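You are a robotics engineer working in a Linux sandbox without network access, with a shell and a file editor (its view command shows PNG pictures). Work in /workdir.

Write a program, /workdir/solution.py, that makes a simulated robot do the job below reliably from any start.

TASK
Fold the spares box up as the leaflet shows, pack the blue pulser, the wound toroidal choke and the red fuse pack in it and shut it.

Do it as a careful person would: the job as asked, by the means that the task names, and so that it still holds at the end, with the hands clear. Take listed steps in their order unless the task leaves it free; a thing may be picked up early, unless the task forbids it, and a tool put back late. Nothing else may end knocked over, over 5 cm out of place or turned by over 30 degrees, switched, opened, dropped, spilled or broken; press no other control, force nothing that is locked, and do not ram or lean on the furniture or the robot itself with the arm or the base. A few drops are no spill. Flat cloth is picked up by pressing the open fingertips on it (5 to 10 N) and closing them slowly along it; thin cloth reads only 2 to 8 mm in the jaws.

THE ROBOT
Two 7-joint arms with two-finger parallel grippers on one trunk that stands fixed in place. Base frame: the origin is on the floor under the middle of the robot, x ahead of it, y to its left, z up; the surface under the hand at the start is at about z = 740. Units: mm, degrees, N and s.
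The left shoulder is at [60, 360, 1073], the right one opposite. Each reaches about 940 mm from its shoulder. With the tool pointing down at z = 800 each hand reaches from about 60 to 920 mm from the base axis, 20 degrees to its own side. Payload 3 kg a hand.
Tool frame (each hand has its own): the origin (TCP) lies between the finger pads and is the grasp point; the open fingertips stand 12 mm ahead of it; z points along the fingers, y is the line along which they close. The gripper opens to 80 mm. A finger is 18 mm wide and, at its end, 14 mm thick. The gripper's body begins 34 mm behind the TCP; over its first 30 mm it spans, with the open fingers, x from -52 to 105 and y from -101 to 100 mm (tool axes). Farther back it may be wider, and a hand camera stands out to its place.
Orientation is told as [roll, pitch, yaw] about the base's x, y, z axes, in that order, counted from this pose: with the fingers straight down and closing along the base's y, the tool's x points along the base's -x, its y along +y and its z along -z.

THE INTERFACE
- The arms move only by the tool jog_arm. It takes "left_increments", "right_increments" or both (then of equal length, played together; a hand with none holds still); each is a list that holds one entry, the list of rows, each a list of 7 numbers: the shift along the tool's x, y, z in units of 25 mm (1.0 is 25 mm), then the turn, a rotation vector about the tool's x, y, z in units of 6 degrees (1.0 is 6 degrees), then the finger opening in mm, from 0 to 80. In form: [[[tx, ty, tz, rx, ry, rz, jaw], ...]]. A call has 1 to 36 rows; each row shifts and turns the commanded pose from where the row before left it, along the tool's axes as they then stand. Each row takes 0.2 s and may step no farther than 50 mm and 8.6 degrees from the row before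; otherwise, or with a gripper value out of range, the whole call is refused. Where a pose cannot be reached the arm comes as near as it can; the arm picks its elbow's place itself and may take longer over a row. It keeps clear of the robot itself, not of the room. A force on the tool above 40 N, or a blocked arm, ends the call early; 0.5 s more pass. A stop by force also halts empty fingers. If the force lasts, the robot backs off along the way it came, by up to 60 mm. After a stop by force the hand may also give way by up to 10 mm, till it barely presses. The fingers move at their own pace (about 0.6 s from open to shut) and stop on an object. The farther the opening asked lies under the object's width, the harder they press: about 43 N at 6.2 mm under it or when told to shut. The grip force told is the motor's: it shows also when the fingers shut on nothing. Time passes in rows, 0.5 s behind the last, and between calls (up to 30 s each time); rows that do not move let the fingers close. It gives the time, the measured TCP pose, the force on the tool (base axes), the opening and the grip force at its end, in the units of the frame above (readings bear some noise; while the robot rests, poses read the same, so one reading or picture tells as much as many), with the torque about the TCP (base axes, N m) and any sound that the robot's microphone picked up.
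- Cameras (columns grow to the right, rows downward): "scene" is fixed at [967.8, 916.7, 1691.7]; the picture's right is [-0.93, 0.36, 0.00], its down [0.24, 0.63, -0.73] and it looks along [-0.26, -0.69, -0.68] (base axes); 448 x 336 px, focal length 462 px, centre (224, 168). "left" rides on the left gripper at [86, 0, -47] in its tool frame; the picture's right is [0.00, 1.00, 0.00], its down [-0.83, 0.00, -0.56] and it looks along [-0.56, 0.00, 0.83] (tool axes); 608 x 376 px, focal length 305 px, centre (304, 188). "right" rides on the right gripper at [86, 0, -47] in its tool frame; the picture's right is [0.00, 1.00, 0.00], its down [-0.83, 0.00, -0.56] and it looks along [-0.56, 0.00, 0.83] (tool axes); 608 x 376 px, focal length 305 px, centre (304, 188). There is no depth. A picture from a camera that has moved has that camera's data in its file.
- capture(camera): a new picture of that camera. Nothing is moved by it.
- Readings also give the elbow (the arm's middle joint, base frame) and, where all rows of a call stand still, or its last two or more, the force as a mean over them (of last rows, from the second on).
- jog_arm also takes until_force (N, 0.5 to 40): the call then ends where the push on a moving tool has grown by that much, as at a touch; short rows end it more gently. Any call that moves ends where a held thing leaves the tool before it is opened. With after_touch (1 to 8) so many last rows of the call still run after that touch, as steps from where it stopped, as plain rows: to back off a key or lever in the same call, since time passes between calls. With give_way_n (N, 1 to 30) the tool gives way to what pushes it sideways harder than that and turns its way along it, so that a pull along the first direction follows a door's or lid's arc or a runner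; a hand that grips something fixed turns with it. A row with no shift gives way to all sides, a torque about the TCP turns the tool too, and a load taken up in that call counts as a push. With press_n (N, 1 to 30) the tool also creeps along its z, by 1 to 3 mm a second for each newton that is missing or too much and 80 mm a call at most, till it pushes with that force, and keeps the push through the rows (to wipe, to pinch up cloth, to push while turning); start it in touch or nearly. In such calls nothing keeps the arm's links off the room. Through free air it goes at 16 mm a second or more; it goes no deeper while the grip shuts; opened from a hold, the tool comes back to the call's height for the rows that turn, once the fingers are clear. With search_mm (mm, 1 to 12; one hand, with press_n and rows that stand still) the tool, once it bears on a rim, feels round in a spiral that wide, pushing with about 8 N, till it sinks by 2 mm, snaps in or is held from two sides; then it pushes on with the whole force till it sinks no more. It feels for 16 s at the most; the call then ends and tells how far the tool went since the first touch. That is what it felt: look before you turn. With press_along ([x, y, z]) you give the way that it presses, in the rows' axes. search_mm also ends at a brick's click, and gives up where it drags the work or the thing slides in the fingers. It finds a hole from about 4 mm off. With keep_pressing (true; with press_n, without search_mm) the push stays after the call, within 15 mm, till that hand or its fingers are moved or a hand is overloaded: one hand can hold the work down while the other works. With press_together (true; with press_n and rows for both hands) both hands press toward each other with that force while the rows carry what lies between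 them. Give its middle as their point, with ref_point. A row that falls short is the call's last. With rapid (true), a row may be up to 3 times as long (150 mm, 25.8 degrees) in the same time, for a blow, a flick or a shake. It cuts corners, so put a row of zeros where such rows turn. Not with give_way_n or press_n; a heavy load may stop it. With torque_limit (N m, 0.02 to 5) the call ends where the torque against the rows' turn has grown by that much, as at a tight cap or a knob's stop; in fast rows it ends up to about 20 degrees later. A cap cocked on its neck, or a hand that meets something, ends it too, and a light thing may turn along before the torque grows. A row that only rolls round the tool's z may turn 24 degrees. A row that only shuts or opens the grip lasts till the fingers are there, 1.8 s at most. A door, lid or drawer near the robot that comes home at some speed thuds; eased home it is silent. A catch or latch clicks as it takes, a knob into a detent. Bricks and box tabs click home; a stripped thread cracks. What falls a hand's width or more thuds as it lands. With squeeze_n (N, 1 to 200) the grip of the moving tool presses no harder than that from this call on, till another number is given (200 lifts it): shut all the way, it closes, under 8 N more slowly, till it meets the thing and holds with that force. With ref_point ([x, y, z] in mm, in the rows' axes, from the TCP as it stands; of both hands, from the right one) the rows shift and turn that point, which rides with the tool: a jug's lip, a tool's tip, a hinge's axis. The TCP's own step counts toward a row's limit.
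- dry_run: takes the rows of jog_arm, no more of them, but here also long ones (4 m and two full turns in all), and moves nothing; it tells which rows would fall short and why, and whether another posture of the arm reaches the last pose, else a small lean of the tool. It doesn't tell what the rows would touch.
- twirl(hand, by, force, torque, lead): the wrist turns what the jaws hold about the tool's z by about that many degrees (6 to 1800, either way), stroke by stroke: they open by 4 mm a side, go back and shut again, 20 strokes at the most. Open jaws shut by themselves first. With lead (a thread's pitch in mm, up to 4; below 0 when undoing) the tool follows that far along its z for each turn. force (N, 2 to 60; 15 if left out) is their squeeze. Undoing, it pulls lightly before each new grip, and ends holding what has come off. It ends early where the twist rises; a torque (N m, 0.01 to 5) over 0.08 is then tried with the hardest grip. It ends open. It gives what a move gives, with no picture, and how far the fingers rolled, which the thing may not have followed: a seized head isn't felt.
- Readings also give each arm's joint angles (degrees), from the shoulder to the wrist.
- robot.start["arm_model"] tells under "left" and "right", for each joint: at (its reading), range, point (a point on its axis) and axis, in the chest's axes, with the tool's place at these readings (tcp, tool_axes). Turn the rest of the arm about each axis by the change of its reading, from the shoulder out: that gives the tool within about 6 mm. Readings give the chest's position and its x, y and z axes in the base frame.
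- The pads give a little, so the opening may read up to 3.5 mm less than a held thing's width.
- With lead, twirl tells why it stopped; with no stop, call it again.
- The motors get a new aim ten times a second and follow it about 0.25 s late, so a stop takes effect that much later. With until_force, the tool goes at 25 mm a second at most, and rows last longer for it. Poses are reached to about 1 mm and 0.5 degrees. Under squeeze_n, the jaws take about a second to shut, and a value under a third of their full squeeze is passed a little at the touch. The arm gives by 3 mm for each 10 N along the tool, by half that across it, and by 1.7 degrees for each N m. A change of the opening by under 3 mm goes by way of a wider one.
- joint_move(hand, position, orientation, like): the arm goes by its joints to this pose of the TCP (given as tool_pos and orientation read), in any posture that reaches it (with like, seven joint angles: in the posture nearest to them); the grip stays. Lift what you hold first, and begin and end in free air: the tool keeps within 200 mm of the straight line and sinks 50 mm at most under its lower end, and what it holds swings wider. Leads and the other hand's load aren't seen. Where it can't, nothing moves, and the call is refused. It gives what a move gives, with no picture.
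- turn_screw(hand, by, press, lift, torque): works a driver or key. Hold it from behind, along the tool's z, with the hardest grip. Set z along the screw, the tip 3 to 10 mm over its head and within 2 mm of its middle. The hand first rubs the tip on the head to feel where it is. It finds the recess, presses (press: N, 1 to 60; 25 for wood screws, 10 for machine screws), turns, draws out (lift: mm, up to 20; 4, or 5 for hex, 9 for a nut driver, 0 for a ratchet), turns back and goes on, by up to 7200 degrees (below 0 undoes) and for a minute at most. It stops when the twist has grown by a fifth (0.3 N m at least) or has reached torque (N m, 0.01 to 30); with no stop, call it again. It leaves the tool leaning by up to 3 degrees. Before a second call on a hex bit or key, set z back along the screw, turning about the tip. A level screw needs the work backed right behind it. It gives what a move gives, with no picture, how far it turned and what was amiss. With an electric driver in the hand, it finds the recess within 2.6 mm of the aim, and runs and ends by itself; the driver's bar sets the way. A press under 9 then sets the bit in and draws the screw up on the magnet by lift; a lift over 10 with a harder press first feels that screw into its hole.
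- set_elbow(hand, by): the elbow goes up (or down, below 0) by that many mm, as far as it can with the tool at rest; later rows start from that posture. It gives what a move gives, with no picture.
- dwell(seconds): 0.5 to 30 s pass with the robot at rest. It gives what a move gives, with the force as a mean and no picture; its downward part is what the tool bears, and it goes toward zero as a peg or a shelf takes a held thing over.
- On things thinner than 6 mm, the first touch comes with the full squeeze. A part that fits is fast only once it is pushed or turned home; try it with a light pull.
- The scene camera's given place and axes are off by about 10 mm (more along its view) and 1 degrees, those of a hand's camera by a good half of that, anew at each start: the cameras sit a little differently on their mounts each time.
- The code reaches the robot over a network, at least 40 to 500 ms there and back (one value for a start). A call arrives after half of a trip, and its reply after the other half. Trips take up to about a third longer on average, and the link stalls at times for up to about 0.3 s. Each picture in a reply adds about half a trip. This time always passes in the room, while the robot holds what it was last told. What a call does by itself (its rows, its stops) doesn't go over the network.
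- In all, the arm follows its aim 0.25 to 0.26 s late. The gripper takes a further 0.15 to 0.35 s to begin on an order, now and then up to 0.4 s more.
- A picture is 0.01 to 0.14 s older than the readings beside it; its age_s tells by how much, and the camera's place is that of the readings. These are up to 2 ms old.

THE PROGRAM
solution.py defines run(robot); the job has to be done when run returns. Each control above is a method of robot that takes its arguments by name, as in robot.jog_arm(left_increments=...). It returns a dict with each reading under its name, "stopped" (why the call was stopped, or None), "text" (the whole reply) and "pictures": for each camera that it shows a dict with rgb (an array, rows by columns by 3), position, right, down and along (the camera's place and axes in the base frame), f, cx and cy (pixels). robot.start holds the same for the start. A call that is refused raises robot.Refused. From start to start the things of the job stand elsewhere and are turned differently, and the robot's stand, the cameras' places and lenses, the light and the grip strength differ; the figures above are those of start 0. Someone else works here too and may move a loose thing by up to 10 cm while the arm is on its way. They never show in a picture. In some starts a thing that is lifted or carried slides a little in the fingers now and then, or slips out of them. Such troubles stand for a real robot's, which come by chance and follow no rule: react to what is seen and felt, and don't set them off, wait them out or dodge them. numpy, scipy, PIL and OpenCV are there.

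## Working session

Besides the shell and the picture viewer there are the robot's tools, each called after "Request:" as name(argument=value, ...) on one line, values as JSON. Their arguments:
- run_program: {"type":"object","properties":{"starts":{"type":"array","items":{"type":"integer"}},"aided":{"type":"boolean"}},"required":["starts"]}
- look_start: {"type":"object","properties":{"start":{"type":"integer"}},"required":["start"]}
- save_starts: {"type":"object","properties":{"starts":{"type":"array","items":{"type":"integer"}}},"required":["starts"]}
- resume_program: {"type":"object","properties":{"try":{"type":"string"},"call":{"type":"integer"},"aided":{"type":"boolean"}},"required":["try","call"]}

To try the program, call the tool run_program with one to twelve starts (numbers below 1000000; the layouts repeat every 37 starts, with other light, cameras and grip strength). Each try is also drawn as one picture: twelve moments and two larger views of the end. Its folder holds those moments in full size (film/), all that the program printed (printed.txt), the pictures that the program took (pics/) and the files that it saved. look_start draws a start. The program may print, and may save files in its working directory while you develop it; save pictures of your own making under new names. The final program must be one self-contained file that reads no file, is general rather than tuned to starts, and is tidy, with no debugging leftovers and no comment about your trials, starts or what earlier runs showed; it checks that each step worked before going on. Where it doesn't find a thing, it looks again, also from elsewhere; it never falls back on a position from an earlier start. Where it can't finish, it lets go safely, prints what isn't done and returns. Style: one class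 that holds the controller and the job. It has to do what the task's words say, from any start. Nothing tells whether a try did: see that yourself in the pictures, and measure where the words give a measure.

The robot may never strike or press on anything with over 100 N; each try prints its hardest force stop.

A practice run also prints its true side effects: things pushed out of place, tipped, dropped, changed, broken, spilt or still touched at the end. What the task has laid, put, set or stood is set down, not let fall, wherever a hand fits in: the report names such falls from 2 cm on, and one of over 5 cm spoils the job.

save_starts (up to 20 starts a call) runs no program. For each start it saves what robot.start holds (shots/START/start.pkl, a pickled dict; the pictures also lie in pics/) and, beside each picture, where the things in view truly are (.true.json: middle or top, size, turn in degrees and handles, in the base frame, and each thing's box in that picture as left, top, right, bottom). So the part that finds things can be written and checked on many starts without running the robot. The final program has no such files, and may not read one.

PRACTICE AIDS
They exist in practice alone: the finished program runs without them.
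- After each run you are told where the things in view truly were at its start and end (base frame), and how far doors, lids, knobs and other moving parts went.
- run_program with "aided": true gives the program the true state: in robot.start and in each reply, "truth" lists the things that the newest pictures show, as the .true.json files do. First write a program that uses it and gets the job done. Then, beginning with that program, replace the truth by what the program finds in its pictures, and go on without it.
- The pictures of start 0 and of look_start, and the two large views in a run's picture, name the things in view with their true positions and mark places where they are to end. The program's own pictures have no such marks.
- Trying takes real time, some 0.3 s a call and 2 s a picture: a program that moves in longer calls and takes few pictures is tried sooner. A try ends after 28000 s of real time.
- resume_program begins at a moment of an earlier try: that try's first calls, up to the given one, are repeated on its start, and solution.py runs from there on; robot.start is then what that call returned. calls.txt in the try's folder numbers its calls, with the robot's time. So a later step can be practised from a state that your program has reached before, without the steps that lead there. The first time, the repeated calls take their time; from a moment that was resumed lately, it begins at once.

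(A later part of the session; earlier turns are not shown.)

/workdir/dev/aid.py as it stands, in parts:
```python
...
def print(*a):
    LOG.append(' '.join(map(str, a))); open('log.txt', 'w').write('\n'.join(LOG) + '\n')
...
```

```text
truly, at the start (base frame, mm): spares box middle [543.0, 48.0, 741.0], turned -58.0 degrees; blue pulser middle [872.0, 62.0, 750.0], turned 59.0 degrees; spares box inside top [545.0, 49.0, 743.0], turned -58.0 degrees; wound toroidal choke middle [611.0, -147.0, 750.0], turned -180.0 degrees; red fuse pack middle [770.0, -57.0, 750.0], turned -134.0 degrees; spares box left back ear middle [575.0, 191.0, 741.0], turned to 0.0 degrees (shut 90.0, open 0.0); spares box left lid wing middle [667.0, 236.0, 741.0], turned to 0.0 degrees (shut 90.0, open 0.0); leaflet middle [878.0, -208.0, 873.0], turned -133.0 degrees; spares box left side middle [488.0, 138.0, 741.0], turned to 0.0 degrees (shut 90.0, open 0.0); spares box right side middle [599.0, -42.0, 741.0], turned to 0.0 degrees (shut 90.0, open 0.0); spares box right front ear middle [509.0, -97.0, 741.0], turned to -0.0 degrees (shut 90.0, open 0.0); spares box lid middle [715.0, 153.0, 741.0], turned to 0.0 degrees (shut 90.0, open 0.0); spares box back wall middle [631.0, 102.0, 741.0], turned to -0.0 degrees (shut 90.0, open 0.0); spares box lid flap middle [794.0, 202.0, 741.0], turned to 0.0 degrees (shut 90.0, open 0.0); spares box right back ear middle [686.0, 12.0, 741.0], turned to 0.0 degrees (shut 90.0, open 0.0); small toroid middle [832.0, 401.0, 757.0], turned -135.0 degrees
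truly, at the end (base frame, mm): spares box middle [481.0, -2.0, 741.0], turned -58.0 degrees; spares box wall top middle [417.0, -43.0, 790.0], turned to 84.2 degrees (shut 90.0, open 0.0); spares box lid middle [486.0, 1.0, 788.0], turned to 92.0 degrees (shut 90.0, open 0.0); spares box lid flap middle [424.0, -39.0, 767.0], turned to 88.1 degrees (shut 90.0, open 0.0); spares box inner wall middle [420.0, -41.0, 767.0], turned to 94.9 degrees (shut 90.0, open 0.0); spares box front wall middle [414.0, -45.0, 766.0], turned to 89.4 degrees (shut 90.0, open 0.0); spares box back wall middle [548.0, 40.0, 766.0], turned to 89.3 degrees (shut 90.0, open 0.0); spares box right lid wing middle [524.0, -63.0, 770.0], turned to 99.1 degrees (shut 90.0, open 0.0); spares box right side middle [525.0, -71.0, 766.0], turned to 90.2 degrees (shut 90.0, open 0.0); spares box left lid wing middle [444.0, 62.0, 770.0], turned to 98.8 degrees (shut 90.0, open 0.0); spares box left side middle [437.0, 67.0, 766.0], turned to 89.3 degrees (shut 90.0, open 0.0); leaflet middle [878.0, -208.0, 873.0], turned -133.0 degrees; small toroid middle [832.0, 401.0, 757.0], turned -135.0 degrees
truly, parts that move: spares box left back ear turns from 90 (shut) to 0 (open) degrees: 0 at the start, -44.2 to 95.4 on the way, 89.5 at the end; spares box left lid wing turns from 90 (shut) to 0 (open) degrees: 0 at the start, 0 to 172 on the way, 98.8 at the end; spares box left side turns from 90 (shut) to 0 (open) degrees: 0 at the start, 0 to 150.9 on the way, 89.3 at the end; spares box right side turns from 90 (shut) to 0 (open) degrees: 0 at the start, 0 to 153.5 on the way, 90.2 at the end; spares box right front ear turns from 90 (shut) to 0 (open) degrees: -0 at the start, -53.4 to 90.6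 on the way, 89.6 at the end; spares box lid turns from 90 (shut) to 0 (open) degrees: 0 at the start, -0.3 to 92 on the way, 92 at the end; spares box back wall turns from 90 (shut) to 0 (open) degrees: -0 at the start, -0.7 to 90.5 on the way, 89.3 at the end; spares box lid flap turns from 90 (shut) to 0 (open) degrees: 0 at the start, 0 to 121.6 on the way, 88.1 at the end

start 451: the program ran to its end; ended at 661 s after 321 calls; force stops 1, the hardest at 40 N; side effects: none; picture: runs/146_start451/film.png
truly, at the start (base frame, mm): spares box middle [473.0, 16.0, 741.0], turned -102.0 degrees; blue pulser middle [887.0, -150.0, 750.0], turned 63.0 degrees; spares box inside top [475.0, 16.0, 743.0], turned -102.0 degrees; wound toroidal choke middle [600.0, -210.0, 750.0], turned -51.0 degrees; red fuse pack middle [378.0, -232.0, 750.0], turned 106.0 degrees; spares box left back ear middle [595.0, 99.0, 741.0], turned to 0.0 degrees (shut 90.0, open 0.0); leaflet middle [669.0, -363.0, 873.0], turned -178.0 degrees; spares box left side middle [494.0, 119.0, 741.0], turned to 0.0 degrees (shut 90.0, open 0.0); spares box left lid wing middle [692.0, 68.0, 741.0], turned to 0.0 degrees (shut 90.0, open 0.0); spares box back wall middle [574.0, -5.0, 741.0], turned to -0.0 degrees (shut 90.0, open 0.0); spares box left front ear middle [391.0, 140.0, 741.0], turned to -0.0 degrees (shut 90.0, open 0.0); spares box lid middle [670.0, -25.0, 741.0], turned to 0.0 degrees (shut 90.0, open 0.0); spares box front wall middle [372.0, 37.0, 741.0], turned to -0.0 degrees (shut 90.0, open 0.0); spares box wall top middle [345.0, 42.0, 741.0], turned to -0.0 degrees (shut 90.0, open 0.0); spares box right back ear middle [552.0, -108.0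, 741.0], turned to 0.0 degrees (shut 90.0, open 0.0); spares box right side middle [452.0, -88.0, 741.0], turned to 0.0 degrees (shut 90.0, open 0.0)
truly, at the end (base frame, mm): spares box wall top middle [385.0, 45.0, 790.0], turned to 84.2 degrees (shut 90.0, open 0.0); spares box lid middle [464.0, 25.0, 789.0], turned to 91.5 degrees (shut 90.0, open 0.0); spares box lid flap middle [392.0, 43.0, 770.0], turned to 88.4 degrees (shut 90.0, open 0.0); spares box inner wall middle [388.0, 44.0, 767.0], turned to 94.9 degrees (shut 90.0, open 0.0); spares box front wall middle [381.0, 46.0, 766.0], turned to 89.4 degrees (shut 90.0, open 0.0); spares box back wall middle [535.0, 6.0, 766.0], turned to 88.7 degrees (shut 90.0, open 0.0); spares box left lid wing middle [480.0, 98.0, 771.0], turned to 98.1 degrees (shut 90.0, open 0.0); spares box left side middle [479.0, 105.0, 766.0], turned to 90.5 degrees (shut 90.0, open 0.0); spares box right lid wing middle [442.0, -46.0, 771.0], turned to 98.7 degrees (shut 90.0, open 0.0); spares box right side middle [438.0, -53.0, 766.0], turned to 89.2 degrees (shut 90.0, open 0.0); leaflet middle [669.0, -363.0, 873.0], turned -178.0 degrees
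truly, parts that move: spares box left back ear turns from 90 (shut) to 0 (open) degrees: 0 at the start, -63.3 to 96.3 on the way, 89.5 at the end; spares box left side turns from 90 (shut) to 0 (open) degrees: 0 at the start, 0 to 156.3 on the way, 90.5 at the end; spares box left lid wing turns from 90 (shut) to 0 (open) degrees: 0 at the start, 0 to 171 on the way, 98.1 at the end; spares box back wall turns from 90 (shut) to 0 (open) degrees: -0 at the start, -0.8 to 90.5 on the way, 88.7 at the end; spares box left front ear turns from 90 (shut) to 0 (open) degrees: -0 at the start, -63.3 to 90.2 on the way, 89.6 at the end; spares box lid turns from 90 (shut) to 0 (open) degrees: 0 at the start, -0.4 to 91.5 on the way, 91.5 at the end; spares box front wall turns from 90 (shut) to 0 (open) degrees: -0 at the start, -0.2 to 90.7 on the way, 89.4 at the end; spares box wall top turns from 90 (shut) to 0 (open) degrees: -0 at the start, -0 to 89.7 on the way, 84.2 at the end

start 452: the program ran to its end; ended at 611 s after 287 calls; force stops 2, the hardest at 40 N; side effects: none; picture: runs/146_start452/film.png
truly, at the start (base frame, mm): spares box middle [548.0, 30.0, 741.0], turned -43.0 degrees; blue pulser middle [921.0, 165.0, 750.0], turned -28.0 degrees; spares box inside top [549.0, 32.0, 743.0], turned -43.0 degrees; wound toroidal choke middle [760.0, -78.0, 750.0], turned -130.0 degrees; red fuse pack middle [649.0, -165.0, 750.0], turned -97.0 degrees; spares box left back ear middle [540.0, 177.0, 741.0], turned to 0.0 degrees (shut 90.0, open 0.0); spares box left lid wing middle [616.0, 245.0, 741.0], turned to 0.0 degrees (shut 90.0, open 0.0); spares box back wall middle [618.0, 106.0, 741.0], turned to -0.0 degrees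 (shut 90.0, open 0.0); spares box left side middle [470.0, 102.0, 741.0], turned to 0.0 degrees (shut 90.0, open 0.0); spares box lid middle [684.0, 179.0, 741.0], turned to 0.0 degrees (shut 90.0, open 0.0); spares box right front ear middle [555.0, -118.0, 741.0], turned to -0.0 degrees (shut 90.0, open 0.0); spares box lid flap middle [747.0, 247.0, 741.0], turned to 0.0 degrees (shut 90.0, open 0.0); spares box inner wall middle [442.0, -86.0, 741.0], turned to 0.0 degrees (shut 90.0, open 0.0); spares box wall top middle [460.0, -66.0, 741.0], turned to -0.0 degrees (shut 90.0, open 0.0); spares box right lid wing middle [757.0, 116.0, 741.0], turned to 0.0 degrees (shut 90.0, open 0.0); spares box right back ear middle [695.0, 35.0, 741.0], turned to 0.0 degrees (shut 90.0, open 0.0)
truly, at the end (base frame, mm): spares box wall top middle [457.0, -89.0, 790.0], turned to 85.0 degrees (shut 90.0, open 0.0); spares box lid middle [513.0, -29.0, 788.0], turned to 92.7 degrees (shut 90.0, open 0.0); spares box inner wall middle [460.0, -86.0, 766.0], turned to 94.2 degrees (shut 90.0, open 0.0); spares box lid flap middle [463.0, -83.0, 766.0], turned to 87.3 degrees (shut 90.0, open 0.0); spares box front wall middle [455.0, -91.0, 766.0], turned to 89.4 degrees (shut 90.0, open 0.0); spares box back wall middle [563.0, 25.0, 766.0], turned to 88.7 degrees (shut 90.0, open 0.0); spares box right lid wing middle [566.0, -81.0, 769.0], turned to 98.5 degrees (shut 90.0, open 0.0); spares box right side middle [569.0, -89.0, 766.0], turned to 89.5 degrees (shut 90.0, open 0.0); spares box left lid wing middle [457.0, 20.0, 769.0], turned to 98.3 degrees (shut 90.0, open 0.0); spares box left side middle [449.0, 23.0, 766.0], turned to 89.4 degrees (shut 90.0, open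 0.0); leaflet middle [858.0, -200.0, 873.0], turned -135.0 degrees; small toroid middle [832.0, 401.0, 757.0], turned -135.0 degrees
truly, parts that move: spares box left back ear turns from 90 (shut) to 0 (open) degrees: 0 at the start, -49 to 96 on the way, 89.5 at the end; spares box left lid wing turns from 90 (shut) to 0 (open) degrees: 0 at the start, 0 to 172 on the way, 98.3 at the end; spares box back wall turns from 90 (shut) to 0 (open) degrees: -0 at the start, -1.4 to 90.5 on the way, 88.7 at the end; spares box left side turns from 90 (shut) to 0 (open) degrees: 0 at the start, 0 to 152.2 on the way, 89.4 at the end; spares box lid turns from 90 (shut) to 0 (open) degrees: 0 at the start, -1 to 92.7 on the way, 92.7 at the end; spares box right front ear turns from 90 (shut) to 0 (open) degrees: -0 at the start, -50 to 90.3 on the way, 89.6 at the end; spares box lid flap turns from 90 (shut) to 0 (open) degrees: 0 at the start, 0 to 121.9 on the way, 87.3 at the end; spares box inner wall turns from 90 (shut) to 0 (open) degrees: 0 at the start, 0 to 134 on the way, 94.2 at the end

start 453: the program ran to its end; ended at 596 s after 266 calls; force stops 0; side effects: none; picture: runs/146_start453/film.png
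truly, at the start (base frame, mm): spares box middle [583.0, 85.0, 741.0], turned -36.0 degrees; blue pulser middle [919.0, 198.0, 750.0], turned -107.0 degrees; spares box inside top [584.0, 87.0, 743.0], turned -36.0 degrees; wound toroidal choke middle [712.0, -49.0, 750.0], turned -165.0 degrees; red fuse pack middle [579.0, -192.0, 750.0], turned 102.0 degrees; spares box right front ear middle [608.0, -62.0, 741.0], turned to -0.0 degrees (shut 90.0, open 0.0); spares box inner wall middle [491.0, -43.0, 741.0], turned to 0.0 degrees (shut 90.0, open 0.0); spares box wall top middle [507.0, -21.0, 741.0], turned to -0.0 degrees (shut 90.0, open 0.0); leaflet middle [838.0, -160.0, 873.0], turned -136.0 degrees; spares box front wall middle [523.0, 1.0, 741.0], turned to -0.0 degrees (shut 90.0, open 0.0); spares box left side middle [497.0, 147.0, 741.0], turned to 0.0 degrees (shut 90.0, open 0.0); spares box left back ear middle [557.0, 230.0, 741.0], turned to 0.0 degrees (shut 90.0, open 0.0); spares box right side middle [669.0, 24.0, 741.0], turned to 0.0 degrees (shut 90.0, open 0.0); spares box left front ear middle [436.0, 61.0, 741.0], turned to -0.0 degrees (shut 90.0, open 0.0); spares box back wall middle [643.0, 169.0, 741.0], turned to -0.0 degrees (shut 90.0, open 0.0); spares box left lid wing middle [625.0, 307.0, 741.0], turned to 0.0 degrees (shut 90.0, open 0.0)
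truly, at the end (base frame, mm): spares box wall top middle [469.0, -98.0, 790.0], turned to 84.1 degrees (shut 90.0, open 0.0); spares box lid middle [520.0, -33.0, 788.0], turned to 92.6 degrees (shut 90.0, open 0.0); spares box lid flap middle [474.0, -92.0, 767.0], turned to 87.3 degrees (shut 90.0, open 0.0); spares box inner wall middle [472.0, -95.0, 767.0], turned to 95.0 degrees (shut 90.0, open 0.0); spares box front wall middle [467.0, -100.0, 766.0], turned to 89.4 degrees (shut 90.0, open 0.0); spares box right lid wing middle [577.0, -81.0, 770.0], turned to 98.6 degrees (shut 90.0, open 0.0); spares box back wall middle [565.0, 25.0, 766.0], turned to 88.4 degrees (shut 90.0, open 0.0); spares box right side middle [580.0, -88.0, 766.0], turned to 90.1 degrees (shut 90.0, open 0.0); spares box left lid wing middle [460.0, 11.0, 770.0], turned to 98.4 degrees (shut 90.0, open 0.0); spares box left side middle [452.0, 13.0, 766.0], turned to 89.3 degrees (shut 90.0, open 0.0); leaflet middle [838.0, -160.0, 873.0], turned -136.0 degrees; small toroid middle [832.0, 401.0, 757.0], turned -135.0 degrees
truly, parts that move: spares box right front ear turns from 90 (shut) to 0 (open) degrees: -0 at the start, -33.2 to 91 on the way, 89.6 at the end; spares box inner wall turns from 90 (shut) to 0 (open) degrees: 0 at the start, 0 to 133.9 on the way, 95 at the end; spares box wall top turns from 90 (shut) to 0 (open) degrees: -0 at the start, -0 to 88.3 on the way, 84.1 at the end; spares box front wall turns from 90 (shut) to 0 (open) degrees: -0 at the start, -0.1 to 90.6 on the way, 89.4 at the end; spares box left side turns from 90 (shut) to 0 (open) degrees: 0 at the start, 0 to 151.2 on the way, 89.3 at the end; spares box left back ear turns from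 90 (shut) to 0 (open) degrees: 0 at the start, -45.2 to 96.3 on the way, 89.5 at the end; spares box right side turns from 90 (shut) to 0 (open) degrees: 0 at the start, 0 to 148.2 on the way, 90.1 at the end; spares box left front ear turns from 90 (shut) to 0 (open) degrees: -0 at the start, -45.2 to 90.3 on the way, 89.6 at the end

start 454: the program ran to its end; ended at 596 s after 286 calls; force stops 2, the hardest at 40 N; side effects: none; picture: runs/146_start454/film.png
truly, at the start (base frame, mm): spares box middle [465.0, 26.0, 741.0], turned -86.0 degrees; blue pulser middle [803.0, -145.0, 750.0], turned -136.0 degrees; spares box inside top [467.0, 26.0, 743.0], turned -86.0 degrees; wound toroidal choke middle [828.0, -264.0, 750.0], turned 25.0 degrees; red fuse pack middle [582.0, -162.0, 750.0], turned 170.0 degrees; leaflet middle [517.0, -382.0, 873.0], turned 180.0 degrees; spares box left back ear middle [561.0, 138.0, 741.0], turned to 0.0 degrees (shut 90.0, open 0.0); spares box left side middle [459.0, 131.0, 741.0], turned to 0.0 degrees (shut 90.0, open 0.0); spares box left lid wing middle [663.0, 134.0, 741.0], turned to 0.0 degrees (shut 90.0, open 0.0); spares box back wall middle [569.0, 32.0, 741.0], turned to -0.0 degrees (shut 90.0, open 0.0); spares box lid middle [666.0, 39.0, 741.0], turned to 0.0 degrees (shut 90.0, open 0.0); spares box left front ear middle [354.0, 124.0, 741.0], turned to -0.0 degrees (shut 90.0, open 0.0); spares box lid flap middle [760.0, 45.0, 741.0], turned to 0.0 degrees (shut 90.0, open 0.0); spares box right back ear middle [575.0, -73.0, 741.0], turned to 0.0 degrees (shut 90.0, open 0.0); spares box front wall middle [362.0, 19.0, 741.0], turned to -0.0 degrees (shut 90.0, open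 0.0); spares box right side middle [472.0, -80.0, 741.0], turned to 0.0 degrees (shut 90.0, open 0.0)
truly, at the end (base frame, mm): spares box wall top middle [313.0, 9.0, 790.0], turned to 85.9 degrees (shut 90.0, open 0.0); spares box lid middle [396.0, 17.0, 790.0], turned to 92.1 degrees (shut 90.0, open 0.0); spares box lid flap middle [322.0, 10.0, 771.0], turned to 87.4 degrees (shut 90.0, open 0.0); spares box inner wall middle [317.0, 9.0, 766.0], turned to 93.2 degrees (shut 90.0, open 0.0); spares box front wall middle [310.0, 9.0, 766.0], turned to 89.4 degrees (shut 90.0, open 0.0); spares box back wall middle [469.0, 25.0, 766.0], turned to 87.4 degrees (shut 90.0, open 0.0); spares box right lid wing middle [400.0, -57.0, 772.0], turned to 98.4 degrees (shut 90.0, open 0.0); spares box right side middle [397.0, -65.0, 766.0], turned to 90.0 degrees (shut 90.0, open 0.0); spares box left lid wing middle [385.0, 91.0, 772.0], turned to 98.4 degrees (shut 90.0, open 0.0); spares box left side middle [381.0, 98.0, 766.0], turned to 89.3 degrees (shut 90.0, open 0.0); leaflet middle [517.0, -382.0, 873.0], turned 180.0 degrees; small toroid middle [922.0, 45.0, 757.0], turned 180.0 degrees
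truly, parts that move: spares box left back ear turns from 90 (shut) to 0 (open) degrees: 0 at the start, -51.6 to 95 on the way, 89.4 at the end; spares box left side turns from 90 (shut) to 0 (open) degrees: 0 at the start, 0 to 152.9 on the way, 89.3 at the end; spares box left lid wing turns from 90 (shut) to 0 (open) degrees: 0 at the start, 0 to 172 on the way, 98.4 at the end; spares box back wall turns from 90 (shut) to 0 (open) degrees: -0 at the start, -0.4 to 90.5 on the way, 87.4 at the end; spares box lid turns from 90 (shut) to 0 (open) degrees: 0 at the start, -0.1 to 92.1 on the way, 92.1 at the end; spares box left front ear turns from 90 (shut) to 0 (open) degrees: -0 at the start, -51.6 to 90.3 on the way, 89.6 at the end; spares box lid flap turns from 90 (shut) to 0 (open) degrees: 0 at the start, 0 to 121 on the way, 87.4 at the end; spares box right back ear turns from 90 (shut) to 0 (open) degrees: 0 at the start, -61.5 to 99.9 on the way, 89.4 at the end

start 455: the program ran to its end; ended at 737 s after 331 calls; force stops 2, the hardest at 40 N; side effects: none; picture: runs/146_start455/film.png
truly, at the start (base frame, mm): spares box middle [593.0, 61.0, 741.0], turned -19.0 degrees; blue pulser middle [875.0, 195.0, 750.0], turned 27.0 degrees; spares box inside top [593.0, 63.0, 743.0], turned -19.0 degrees; wound toroidal choke middle [619.0, -191.0, 750.0], turned 50.0 degrees; red fuse pack middle [805.0, 23.0, 750.0], turned -92.0 degrees; spares box left lid wing middle [569.0, 285.0, 741.0], turned to 0.0 degrees (shut 90.0, open 0.0); spares box lid middle [658.0, 252.0, 741.0], turned to -0.0 degrees (shut 90.0, open 0.0); spares box left back ear middle [526.0, 193.0, 741.0], turned to 0.0 degrees (shut 90.0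, open 0.0); spares box back wall middle [626.0, 159.0, 741.0], turned to -0.0 degrees (shut 90.0, open 0.0); spares box lid flap middle [688.0, 340.0, 741.0], turned to 0.0 degrees (shut 90.0, open 0.0); spares box right lid wing middle [749.0, 224.0, 741.0], turned to 0.0 degrees (shut 90.0, open 0.0); spares box inner wall middle [542.0, -88.0, 741.0], turned to 0.0 degrees (shut 90.0, open 0.0); spares box wall top middle [551.0, -62.0, 741.0], turned to -0.0 degrees (shut 90.0, open 0.0); spares box left side middle [493.0, 95.0, 741.0], turned to 0.0 degrees (shut 90.0, open 0.0); spares box right back ear middle [726.0, 124.0, 741.0], turned to 0.0 degrees (shut 90.0, open 0.0); spares box right front ear middle [659.0, -72.0, 741.0], turned to -0.0 degrees (shut 90.0, open 0.0)
truly, at the end (base frame, mm): spares box wall top middle [516.0, -166.0, 790.0], turned to 85.4 degrees (shut 90.0, open 0.0); spares box lid middle [547.0, -89.0, 789.0], turned to 92.6 degrees (shut 90.0, open 0.0); spares box lid flap middle [519.0, -158.0, 769.0], turned to 87.1 degrees (shut 90.0, open 0.0); spares box inner wall middle [517.0, -162.0, 766.0], turned to 93.7 degrees (shut 90.0, open 0.0); spares box front wall middle [515.0, -169.0, 766.0], turned to 89.4 degrees (shut 90.0, open 0.0); spares box back wall middle [574.0, -21.0, 766.0], turned to 87.7 degrees (shut 90.0, open 0.0); spares box right lid wing middle [615.0, -120.0, 771.0], turned to 97.9 degrees (shut 90.0, open 0.0); spares box right side middle [620.0, -126.0, 766.0], turned to 89.8 degrees (shut 90.0, open 0.0); spares box left lid wing middle [477.0, -64.0, 771.0], turned to 98.5 degrees (shut 90.0, open 0.0); spares box left side middle [468.0, -65.0, 766.0], turned to 89.2 degrees (shut 90.0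, open 0.0); leaflet middle [923.0, -127.0, 873.0], turned -132.0 degrees
truly, parts that move: spares box left lid wing turns from 90 (shut) to 0 (open) degrees: 0 at the start, 0 to 172 on the way, 98.5 at the end; spares box lid turns from 90 (shut) to 0 (open) degrees: -0 at the start, -0.9 to 92.6 on the way, 92.6 at the end; spares box left back ear turns from 90 (shut) to 0 (open) degrees: 0 at the start, -43.8 to 96.7 on the way, 89.4 at the end; spares box back wall turns from 90 (shut) to 0 (open) degrees: -0 at the start, -1 to 90.5 on the way, 87.7 at the end; spares box lid flap turns from 90 (shut) to 0 (open) degrees: 0 at the start, 0 to 115.6 on the way, 87.1 at the end; spares box right lid wing turns from 90 (shut) to 0 (open) degrees: 0 at the start, 0 to 170.3 on the way, 97.9 at the end; spares box inner wall turns from 90 (shut) to 0 (open) degrees: 0 at the start, 0 to 136.8 on the way, 93.7 at the end; spares box wall top turns from 90 (shut) to 0 (open) degrees: -0 at the start, -0 to 89.2 on the way, 85.4 at the end
packing the blue pulser: a hand was stopped
packing the blue pulser: a hand was stopped
```

```bash
cd /workdir && cat dev/S | head -40; dev/S 146; ls runs/146_start448 runs/146_start448/pics | head -150 | tr '\n' ' '; sed -n 215,330p runs/146_start448/calls.txt | cut -c1-170
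```

```text
#!/bin/bash
# short log: only troubles and the last state
for d in /workdir/runs/$1*; do echo "== $(basename $d)"; python3 - $d/log.txt <<'P'
import sys,re
st={};n=0
for l in open(sys.argv[1]):
    l=re.sub(' +',' ',l.strip()).replace('[ ','[')
    if l.startswith(('yaw','refused joint_move')) or not l: continue
    if not l.startswith('#'): print('  '+l[:160]); continue
    f=l.split()[1]; st.update({k:v for k,v in re.findall(r' ([A-Z]+)=(-?\d+)',l)})
    if f=='bear_on' and l.endswith((': th',': t')): continue
    if '//' in l and 'click' not in l:
        n+=1
        if n<14: print('  '+re.sub(r' (e[lr]|flip.)=-?\d+|approached as far as the arm can|; the commanded.*','',l)[:210])
print('  end',' '.join(k+v for k,v in st.items()))
P
done
== 146_start444
== 146_start445
== 146_start446
== 146_start447
== 146_start448
== 146_start449
== 146_start450
== 146_start451
== 146_start452
== 146_start453
== 146_start454
== 146_start455
runs/146_start448: calls.txt film film.png pics printed.txt solution.py  runs/146_start448/pics: 000_left.json 000_left.png 000_right.json 000_right.png 000_scene.json 000_scene.png 008_left.json 008_left.png 009_right.json 009_right.png 012_left.json 012_left.png 013_right.json 013_right.png 019_left.json 019_left.png 020_right.json 020_right.png 033_left.json 033_left.png 034_right.json 034_right.png 052_left.json 052_left.png 053_right.json 053_right.png 063_left.json 063_left.png 064_right.json 064_right.png 073_left.json 073_left.png 074_right.json 074_right.png 084_left.json 084_left.png 085_right.json 085_right.png 096_left.json 096_left.png 097_right.json 097_right.png 109_left.json 109_left.png 110_right.json 110_right.png 124_left.json 124_left.png 125_right.json 125_right.png 133_left.json 133_left.png 134_right.json 134_right.png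 156_left.json 156_left.png 157_right.json 157_right.png 162_left.json 162_left.png 163_right.json 163_right.png 179_left.json 179_left.png 180_right.json 180_right.png 192_left.json 192_left.png 193_right.json 193_right.png 208_left.json 208_left.png 209_right.json 209_right.png 215_left.json 215_left.png 216_right.json 216_right.png 225_left.json 225_left.png 226_right.json 226_right.png 227_scene.json 227_scene.png 242_right.json 242_right.png 258_right.json 258_right.png 260_left.json 260_left.png 261_right.json 261_right.png 262_scene.json 262_scene.png 269_right.json 269_right.png 277_left.json 277_left.png 278_right.json 278_right.png 279_scene.json 279_scene.png 281_right.json 281_right.png 289_left.json 289_left.png 290_right.json 290_right.png 291_scene.json 291_scene.png 293_right.json 293_right.png 301_left.json 301_left.png 302_right.json 302_right.png 303_scene.json 303_scene.png 306_right.json 306_right.png 314_left.json 314_left.png 315_right.json 315_right.png 316_scene.json 316_scene.png 320_right.json 320_right.png 341_right.json 341_right.png 343_left.json 343_left.png 344_right.json 344_right.png 345_scene.json 345_scene.png 351_right.json 351_right.png 366_right.json 366_right.png 368_left.json 215 510.6 s jog_arm
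216 511.9 s jog_arm
217 513.9 s jog_arm
218 516.5 s jog_arm
219 516.6 s capture
220 518.2 s jog_arm
221 518.3 s capture
222 518.4 s capture
223 518.6 s capture
224 521.4 s jog_arm
225 522.6 s jog_arm
226 523.8 s jog_arm
227 525.0 s jog_arm
228 526.8 s joint_move
229 529.4 s jog_arm
230 529.5 s capture
231 530.9 s jog_arm
232 531.9 s jog_arm
233 533.8 s jog_arm
234 535.8 s jog_arm
235 537.6 s jog_arm
236 539.5 s jog_arm
237 541.1 s jog_arm
238 541.2 s capture
239 541.4 s capture
240 541.5 s capture
241 545.0 s jog_arm
242 545.1 s capture
243 546.6 s jog_arm
244 547.6 s jog_arm
245 549.5 s jog_arm
246 551.9 s jog_arm
247 553.4 s jog_arm
248 555.4 s jog_arm
249 557.0 s jog_arm
250 557.1 s capture
251 557.2 s capture
252 557.4 s capture
253 561.3 s jog_arm
254 561.5 s capture
255 562.9 s jog_arm
256 563.9 s jog_arm
257 565.9 s jog_arm
258 567.7 s jog_arm
259 569.1 s jog_arm
260 570.9 s jog_arm
261 572.5 s jog_arm
262 572.6 s capture
263 572.8 s capture
264 572.9 s capture
265 577.2 s jog_arm
266 579.2 s jog_arm
267 579.3 s capture
268 580.8 s jog_arm
269 581.8 s jog_arm
270 583.7 s jog_arm
271 585.5 s jog_arm
272 586.9 s jog_arm
273 588.7 s jog_arm
274 590.3 s jog_arm
275 590.4 s capture
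276 590.6 s capture
277 590.7 s capture
278 594.9 s jog_arm
279 598.1 s jog_arm
280 600.5 s jog_arm
281 600.6 s capture
282 602.1 s jog_arm
283 603.2 s jog_arm
284 605.1 s jog_arm
285 606.9 s jog_arm
286 608.5 s jog_arm
287 609.7 s jog_arm
288 610.9 s jog_arm
289 612.1 s jog_arm
290 613.3 s jog_arm
291 614.5 s jog_arm
292 615.7 s jog_arm
293 617.0 s jog_arm
294 618.2 s jog_arm
295 619.4 s jog_arm
296 620.6 s jog_arm
297 621.8 s jog_arm
298 622.6 s jog_arm
299 625.4 s jog_arm
300 628.0 s jog_arm
301 628.1 s capture
302 629.7 s jog_arm
303 629.8 s capture
304 629.9 s capture
305 630.2 s capture
306 633.0 s jog_arm
307 634.2 s jog_arm
308 635.8 s joint_move
309 637.0 s jog_arm
310 638.0 s jog_arm
311 638.1 s capture
312 639.5 s jog_arm
313 640.6 s jog_arm
314 642.5 s jog_arm
315 644.3 s jog_arm
316 645.7 s jog_arm
317 646.9 s jog_arm
318 648.9 s jog_arm
319 650.1 s jog_arm
320 652.0 s jog_arm
321 653.3 s jog_arm
322 654.5 s jog_arm
323 655.3 s jog_arm
324 658.0 s jog_arm
325 661.2 s jog_arm
326 661.3 s capture
327 662.9 s jog_arm
328 663.0 s capture
329 663.2 s capture
330 663.4 s captureTraceback (most recent call last):
  File "<stdin>", line 3, in <module>
FileNotFoundError: [Errno 2] No such file or directory: '/workdir/runs/146_start444/log.txt'
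Traceback (most recent call last):
  File "<stdin>", line 3, in <module>
FileNotFoundError: [Errno 2] No such file or directory: '/workdir/runs/146_start445/log.txt'
Traceback (most recent call last):
  File "<stdin>", line 3, in <module>
FileNotFoundError: [Errno 2] No such file or directory: '/workdir/runs/146_start446/log.txt'
Traceback (most recent call last):
  File "<stdin>", line 3, in <module>
FileNotFoundError: [Errno 2] No such file or directory: '/workdir/runs/146_start447/log.txt'
Traceback (most recent call last):
  File "<stdin>", line 3, in <module>
FileNotFoundError: [Errno 2] No such file or directory: '/workdir/runs/146_start448/log.txt'
Traceback (most recent call last):
  File "<stdin>", line 3, in <module>
FileNotFoundError: [Errno 2] No such file or directory: '/workdir/runs/146_start449/log.txt'
Traceback (most recent call last):
  File "<stdin>", line 3, in <module>
FileNotFoundError: [Errno 2] No such file or directory: '/workdir/runs/146_start450/log.txt'
Traceback (most recent call last):
  File "<stdin>", line 3, in <module>
FileNotFoundError: [Errno 2] No such file or directory: '/workdir/runs/146_start451/log.txt'
Traceback (most recent call last):
  File "<stdin>", line 3, in <module>
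FileNotFoundError: [Errno 2] No such file or directory: '/workdir/runs/146_start452/log.txt'
Traceback (most recent call last):
  File "<stdin>", line 3, in <module>
FileNotFoundError: [Errno 2] No such file or directory: '/workdir/runs/146_start453/log.txt'
Traceback (most recent call last):
  File "<stdin>", line 3, in <module>
FileNotFoundError: [Errno 2] No such file or directory: '/workdir/runs/146_start454/log.txt'
Traceback (most recent call last):
  File "<stdin>", line 3, in <module>
FileNotFoundError: [Errno 2] No such file or directory: '/workdir/runs/146_start455/log.txt'
```

View /workdir/runs/146_start448/film.png

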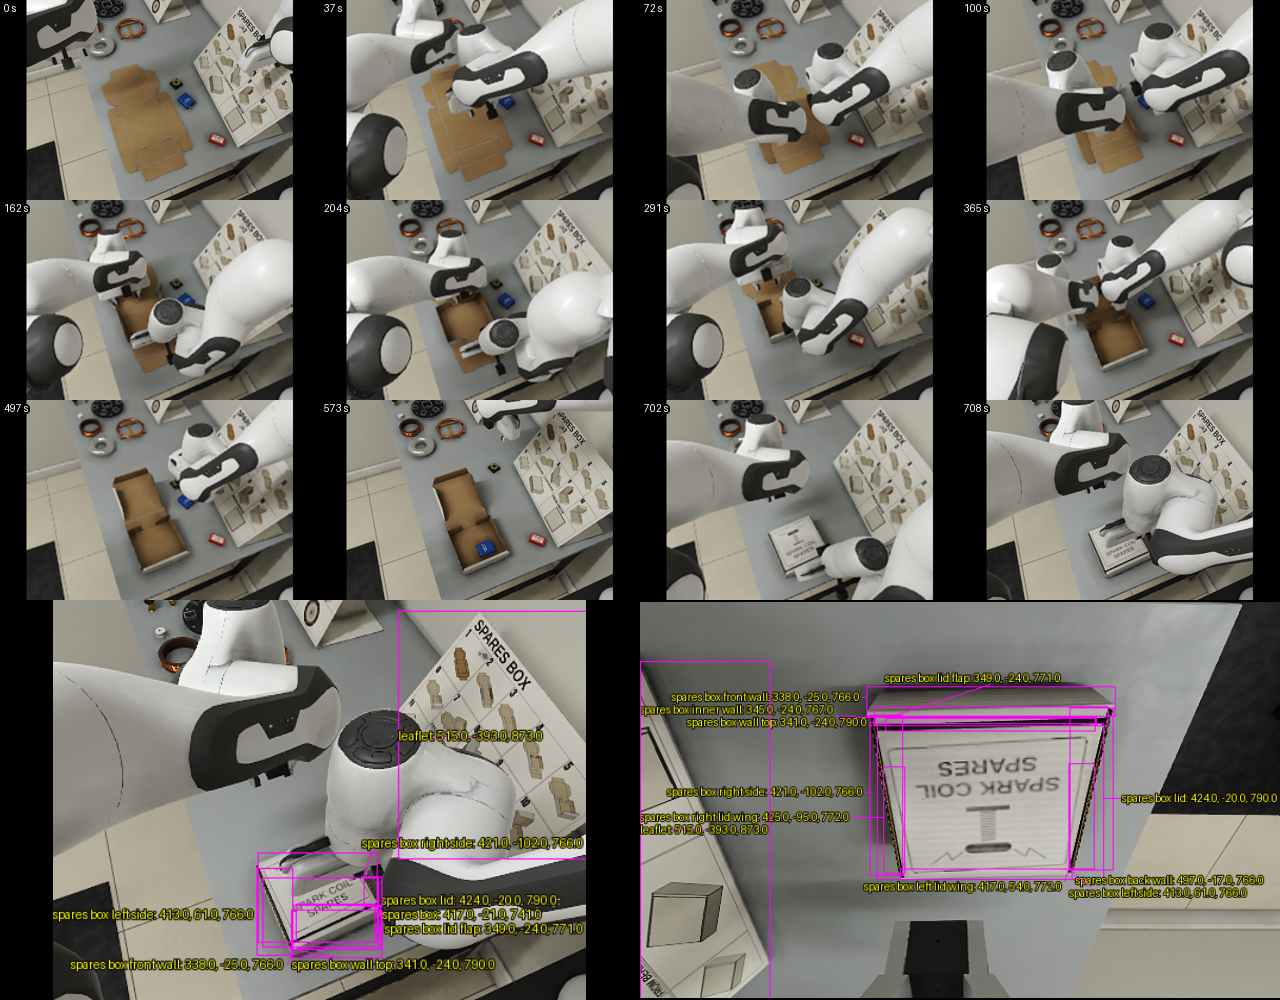

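```bash
cd /workdir && cat dev/V; dev/V 146_start448 0.75 3 261 262 269 278 281 293 306 315 320
```

```text
#!/usr/bin/env python3
"""V run scale cols names...: sheet of a run's pictures -> pics/a.png"""
import sys,glob
from PIL import Image, ImageDraw
run=sorted(glob.glob('/workdir/runs/'+sys.argv[1]+'*'))[0]; sc=float(sys.argv[2]); cols=int(sys.argv[3]); N=sys.argv[4:]
w,h=int(608*sc),int(300*sc); W=Image.new('RGB',(w*min(cols,len(N)),h*((len(N)+cols-1)//cols)))
for i,n in enumerate(N):
    f=glob.glob(f'{run}/pics/{int(n):03d}_*.png')[0]; im=Image.open(f).convert('RGB')
    if 'scene' not in f: im=im.crop((0,0,608,300))
    im=im.resize((int(im.width*h/im.height),h),Image.LANCZOS); ImageDraw.Draw(im).text((3,3),n,fill=(255,0,255)); W.paste(im,(w*(i%cols),h*(i//cols)))
W.save('/workdir/pics/a.png')
```

View /workdir/pics/a.png

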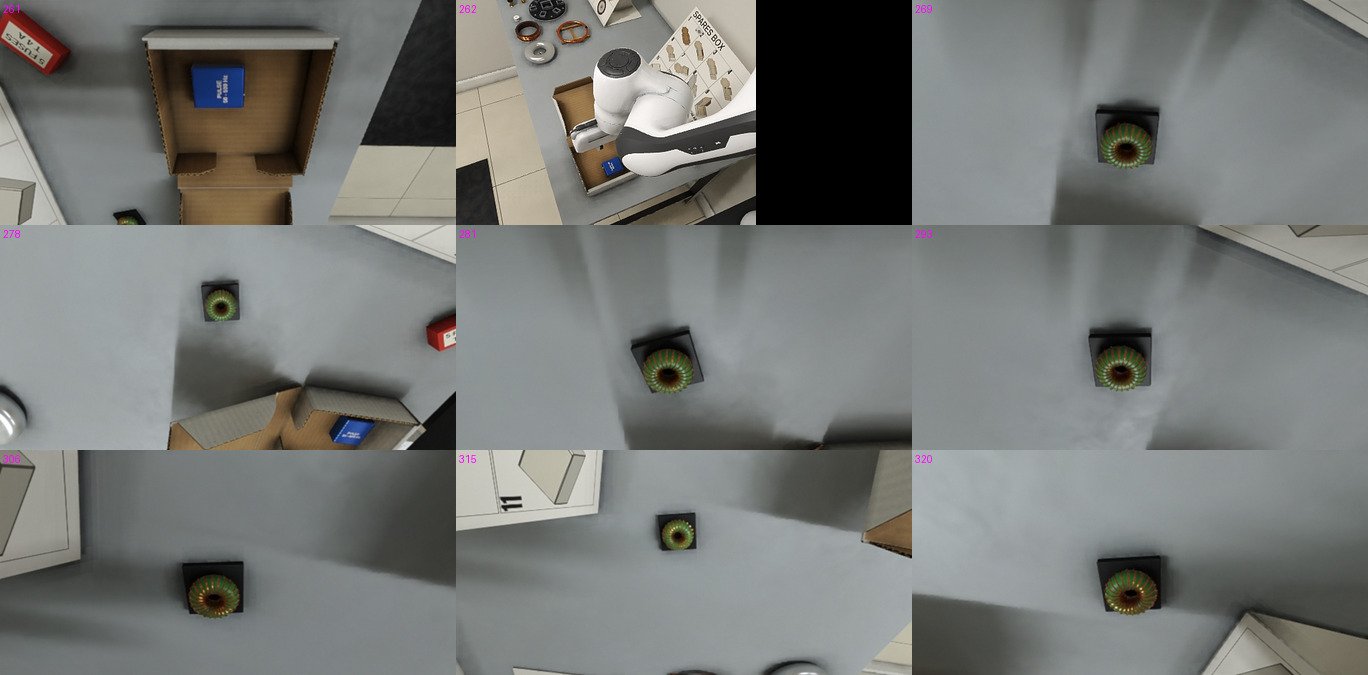

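```bash
cd /workdir && cat > solution.py <<'E'
def run(robot):
    r=robot.start
    print({k:r[k] for k in r if k.startswith('right_') and 'joint' not in k})
    robot.capture(camera='right')
E
```

```text
(no output)
```

Request:
resume_program(try="146_start448", call=233)

```text
start 448: the program ran to its end; ended at 534 s after 1 calls; force stops 1, the hardest at 40 N; side effects: none; picture: runs/147_start448/film.png
truly, at the start (base frame, mm): spares box middle [505.0, -14.0, 741.0], turned -90.0 degrees; blue pulser middle [556.0, -195.0, 750.0], turned -71.0 degrees; spares box inside top [507.0, -14.0, 743.0], turned -90.0 degrees; wound toroidal choke middle [652.0, -195.0, 750.0], turned 15.0 degrees; red fuse pack middle [365.0, -227.0, 750.0], turned -136.0 degrees; leaflet middle [515.0, -393.0, 873.0], turned 176.0 degrees; spares box left lid wing middle [710.0, 80.0, 741.0], turned to 0.0 degrees (shut 90.0, open 0.0); spares box left back ear middle [609.0, 91.0, 741.0], turned to 0.0 degrees (shut 90.0, open 0.0); spares box lid middle [707.0, -15.0, 741.0], turned to 0.0 degrees (shut 90.0, open 0.0); spares box left side middle [506.0, 92.0, 741.0], turned to 0.0 degrees (shut 90.0, open 0.0); spares box back wall middle [609.0, -15.0, 741.0], turned to -0.0 degrees (shut 90.0, open 0.0); spares box lid flap middle [800.0, -16.0, 741.0], turned to 0.0 degrees (shut 90.0, open 0.0); spares box right front ear middle [400.0, -119.0, 741.0], turned to -0.0 degrees (shut 90.0, open 0.0); spares box right side middle [505.0, -120.0, 741.0], turned to 0.0 degrees (shut 90.0, open 0.0); spares box right lid wing middle [709.0, -111.0, 741.0], turned to 0.0 degrees (shut 90.0, open 0.0); spares box left front ear middle [401.0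, 92.0, 741.0], turned to -0.0 degrees (shut 90.0, open 0.0)
truly, at the end (base frame, mm): spares box middle [428.0, -20.0, 741.0], turned -89.0 degrees; blue pulser middle [403.0, -41.0, 753.0], turned -178.0 degrees; spares box inside top [429.0, -20.0, 743.0], turned -89.0 degrees; wound toroidal choke middle [652.0, -195.0, 750.0], turned 15.0 degrees; red fuse pack middle [365.0, -227.0, 750.0], turned -136.0 degrees; spares box right lid wing middle [609.0, -89.0, 818.0], turned to 98.5 degrees (shut 90.0, open 0.0); spares box lid middle [613.0, -15.0, 801.0], turned to -0.2 degrees (shut 90.0, open 0.0); spares box right back ear middle [505.0, -72.0, 765.0], turned to 89.9 degrees (shut 90.0, open 0.0); spares box lid flap middle [676.0, -13.0, 856.0], turned to 66.7 degrees (shut 90.0, open 0.0); spares box back wall middle [528.0, -17.0, 753.0], turned to 29.3 degrees (shut 90.0, open 0.0); spares box right side middle [430.0, -101.0, 766.0], turned to 90.6 degrees (shut 90.0, open 0.0); leaflet middle [515.0, -393.0, 873.0], turned 176.0 degrees; spares box left lid wing middle [605.0, 59.0, 818.0], turned to 98.7 degrees (shut 90.0, open 0.0); spares box left back ear middle [503.0, 37.0, 766.0], turned to 87.5 degrees (shut 90.0, open 0.0); spares box left side middle [425.0, 62.0, 766.0], turned to 89.1 degrees (shut 90.0, open 0.0); spares box wall top middle [352.0, -22.0, 790.0], turned to 83.7 degrees (shut 90.0, open 0.0)
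truly, parts that move: spares box left lid wing turns from 90 (shut) to 0 (open) degrees: 0 at the start, 0 to 172 on the way, 98.7 at the end; spares box left back ear turns from 90 (shut) to 0 (open) degrees: 0 at the start, -46.8 to 96.6 on the way, 87.5 at the end; spares box lid turns from 90 (shut) to 0 (open) degrees: 0 at the start, -0.2 to 7.8 on the way, -0.2 at the end; spares box left side turns from 90 (shut) to 0 (open) degrees: 0 at the start, 0 to 151.6 on the way, 89.1 at the end; spares box back wall turns from 90 (shut) to 0 (open) degrees: -0 at the start, -0.5 to 29.4 on the way, 29.3 at the end; spares box lid flap turns from 90 (shut) to 0 (open) degrees: 0 at the start, 0 to 93.3 on the way, 66.7 at the end; spares box right front ear turns from 90 (shut) to 0 (open) degrees: -0 at the start, -54.6 to 90.1 on the way, 89.6 at the end; spares box right side turns from 90 (shut) to 0 (open) degrees: 0 at the start, 0 to 154.7 on the way, 90.6 at the end
{'right_tool_pos': [649.0, -194.8, 758.8], 'right_orientation': [-0.1, -0.3, 102.4], 'right_force': [-0.1, 0.0, 0.6], 'right_torque': [-0.01, 0.03, 0.0], 'right_width': 61.6, 'right_finger_force': 0.0, 'right_elbow': [317.8, -285.7, 1262.5]}
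```

```bash
cd /workdir && cp /tmp/final_146.py solution.py; ls -d runs/147*; ls runs/147*/pics; grep -h "pick" runs/145_*/log.txt runs/136_*/log.txt | head -8 | cut -c1-250
```

```text
runs/147_start448
276_right.json
276_right.png
#196 pick t501 B[211.4 323.1  38. ] F[0 0 1] w75 | 
#197 pick t503 B[211.2 323.7   5.3] F[ 0  0 -1] w75 | 
#198 pick t505 B[211.2 323.7   5.5] F[0 0 0] w55 | 
#224 pick t540 B[254.2  -4.   35.9] F[0 0 1] w62 | 
#225 pick t542 B[264.7  -0.    4.4] F[-1  0  0] w62 | er=-3
#226 pick t544 B[265.2  -0.5   4.6] F[0 1 0] w40 | 
#247 pick t574 B[224.9 194.3  36.1] F[0 1 1] w72 | 
#248 pick t576 B[225.2 194.6   3.4] F[-1 -1  0] w72 | 
```

```bash
cd /workdir && cat > solution.py <<'E'
def run(robot):
    r=robot.start
    print({k:r[k] for k in r if k.startswith('right_') and 'joint' not in k})
    r=robot.jog_arm(right_increments=[[[0,0,0,0,0,0,0]]*4])
    print({k:r[k] for k in r if k.startswith('right_') and 'joint' not in k})
    robot.capture(camera='right')
E
```

```text
(no output)
```

Request:
resume_program(try="146_start448", call=233)

```text
start 448: the program ran to its end; ended at 536 s after 2 calls; force stops 0; side effects: kit choke is still touched; picture: runs/148_start448/film.png
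truly, at the start (base frame, mm): spares box middle [505.0, -14.0, 741.0], turned -90.0 degrees; blue pulser middle [556.0, -195.0, 750.0], turned -71.0 degrees; spares box inside top [507.0, -14.0, 743.0], turned -90.0 degrees; wound toroidal choke middle [652.0, -195.0, 750.0], turned 15.0 degrees; red fuse pack middle [365.0, -227.0, 750.0], turned -136.0 degrees; leaflet middle [515.0, -393.0, 873.0], turned 176.0 degrees; spares box left lid wing middle [710.0, 80.0, 741.0], turned to 0.0 degrees (shut 90.0, open 0.0); spares box left back ear middle [609.0, 91.0, 741.0], turned to 0.0 degrees (shut 90.0, open 0.0); spares box lid middle [707.0, -15.0, 741.0], turned to 0.0 degrees (shut 90.0, open 0.0); spares box left side middle [506.0, 92.0, 741.0], turned to 0.0 degrees (shut 90.0, open 0.0); spares box back wall middle [609.0, -15.0, 741.0], turned to -0.0 degrees (shut 90.0, open 0.0); spares box lid flap middle [800.0, -16.0, 741.0], turned to 0.0 degrees (shut 90.0, open 0.0); spares box right front ear middle [400.0, -119.0, 741.0], turned to -0.0 degrees (shut 90.0, open 0.0); spares box right side middle [505.0, -120.0, 741.0], turned to 0.0 degrees (shut 90.0, open 0.0); spares box right lid wing middle [709.0, -111.0, 741.0], turned to 0.0 degrees (shut 90.0, open 0.0); spares box left front ear middle [401.0, 92.0, 741.0], turned to -0.0 degrees (shut 90.0, open 0.0)
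truly, at the end (base frame, mm): spares box middle [428.0, -20.0, 741.0], turned -89.0 degrees; blue pulser middle [403.0, -41.0, 753.0], turned -178.0 degrees; spares box inside top [429.0, -20.0, 743.0], turned -89.0 degrees; wound toroidal choke middle [649.0, -196.0, 750.0], turned 16.0 degrees; red fuse pack middle [365.0, -227.0, 750.0], turned -136.0 degrees; spares box right lid wing middle [609.0, -89.0, 818.0], turned to 98.5 degrees (shut 90.0, open 0.0); spares box lid middle [613.0, -15.0, 801.0], turned to -0.2 degrees (shut 90.0, open 0.0); spares box right back ear middle [505.0, -72.0, 765.0], turned to 89.9 degrees (shut 90.0, open 0.0); spares box lid flap middle [676.0, -13.0, 856.0], turned to 66.7 degrees (shut 90.0, open 0.0); spares box back wall middle [528.0, -17.0, 753.0], turned to 29.3 degrees (shut 90.0, open 0.0); spares box right side middle [430.0, -101.0, 766.0], turned to 90.6 degrees (shut 90.0, open 0.0); leaflet middle [515.0, -393.0, 873.0], turned 176.0 degrees; spares box left lid wing middle [605.0, 59.0, 818.0], turned to 98.7 degrees (shut 90.0, open 0.0); spares box left back ear middle [503.0, 37.0, 766.0], turned to 87.5 degrees (shut 90.0, open 0.0); spares box left side middle [425.0, 62.0, 766.0], turned to 89.1 degrees (shut 90.0, open 0.0); spares box inner wall middle [355.0, -22.0, 767.0], turned to 95.4 degrees (shut 90.0, open 0.0)
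truly, parts that move: spares box left lid wing turns from 90 (shut) to 0 (open) degrees: 0 at the start, 0 to 98.7 on the way, 98.7 at the end; spares box left back ear turns from 90 (shut) to 0 (open) degrees: 0 at the start, 0 to 87.5 on the way, 87.5 at the end; spares box lid turns from 90 (shut) to 0 (open) degrees: 0 at the start, -0.2 to 0 on the way, -0.2 at the end; spares box left side turns from 90 (shut) to 0 (open) degrees: 0 at the start, 0 to 89.1 on the way, 89.1 at the end; spares box back wall turns from 90 (shut) to 0 (open) degrees: -0 at the start, -0 to 29.3 on the way, 29.3 at the end; spares box lid flap turns from 90 (shut) to 0 (open) degrees: 0 at the start, 0 to 66.7 on the way, 66.7 at the end; spares box right front ear turns from 90 (shut) to 0 (open) degrees: -0 at the start, -0 to -0 on the way, -0 at the end; spares box right side turns from 90 (shut) to 0 (open) degrees: 0 at the start, 0 to 90.6 on the way, 90.6 at the end
{'right_tool_pos': [649.0, -194.8, 758.8], 'right_orientation': [-0.1, -0.3, 102.4], 'right_force': [-0.1, 0.0, 0.6], 'right_torque': [-0.01, 0.03, 0.0], 'right_width': 61.6, 'right_finger_force': 0.0, 'right_elbow': [317.8, -285.7, 1262.5]}
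{'right_tool_pos': [649.1, -194.8, 758.8], 'right_orientation': [-0.1, -0.3, 102.4], 'right_force': [-0.8, 0.2, 0.0], 'right_mean force': [0.09, 0.02, 0.06], 'right_torque': [0.0, 0.02, -0.02], 'right_width': 33.9, 'right_finger_force': 42.2, 'right_elbow': [317.8, -285.7, 1262.5]}
```

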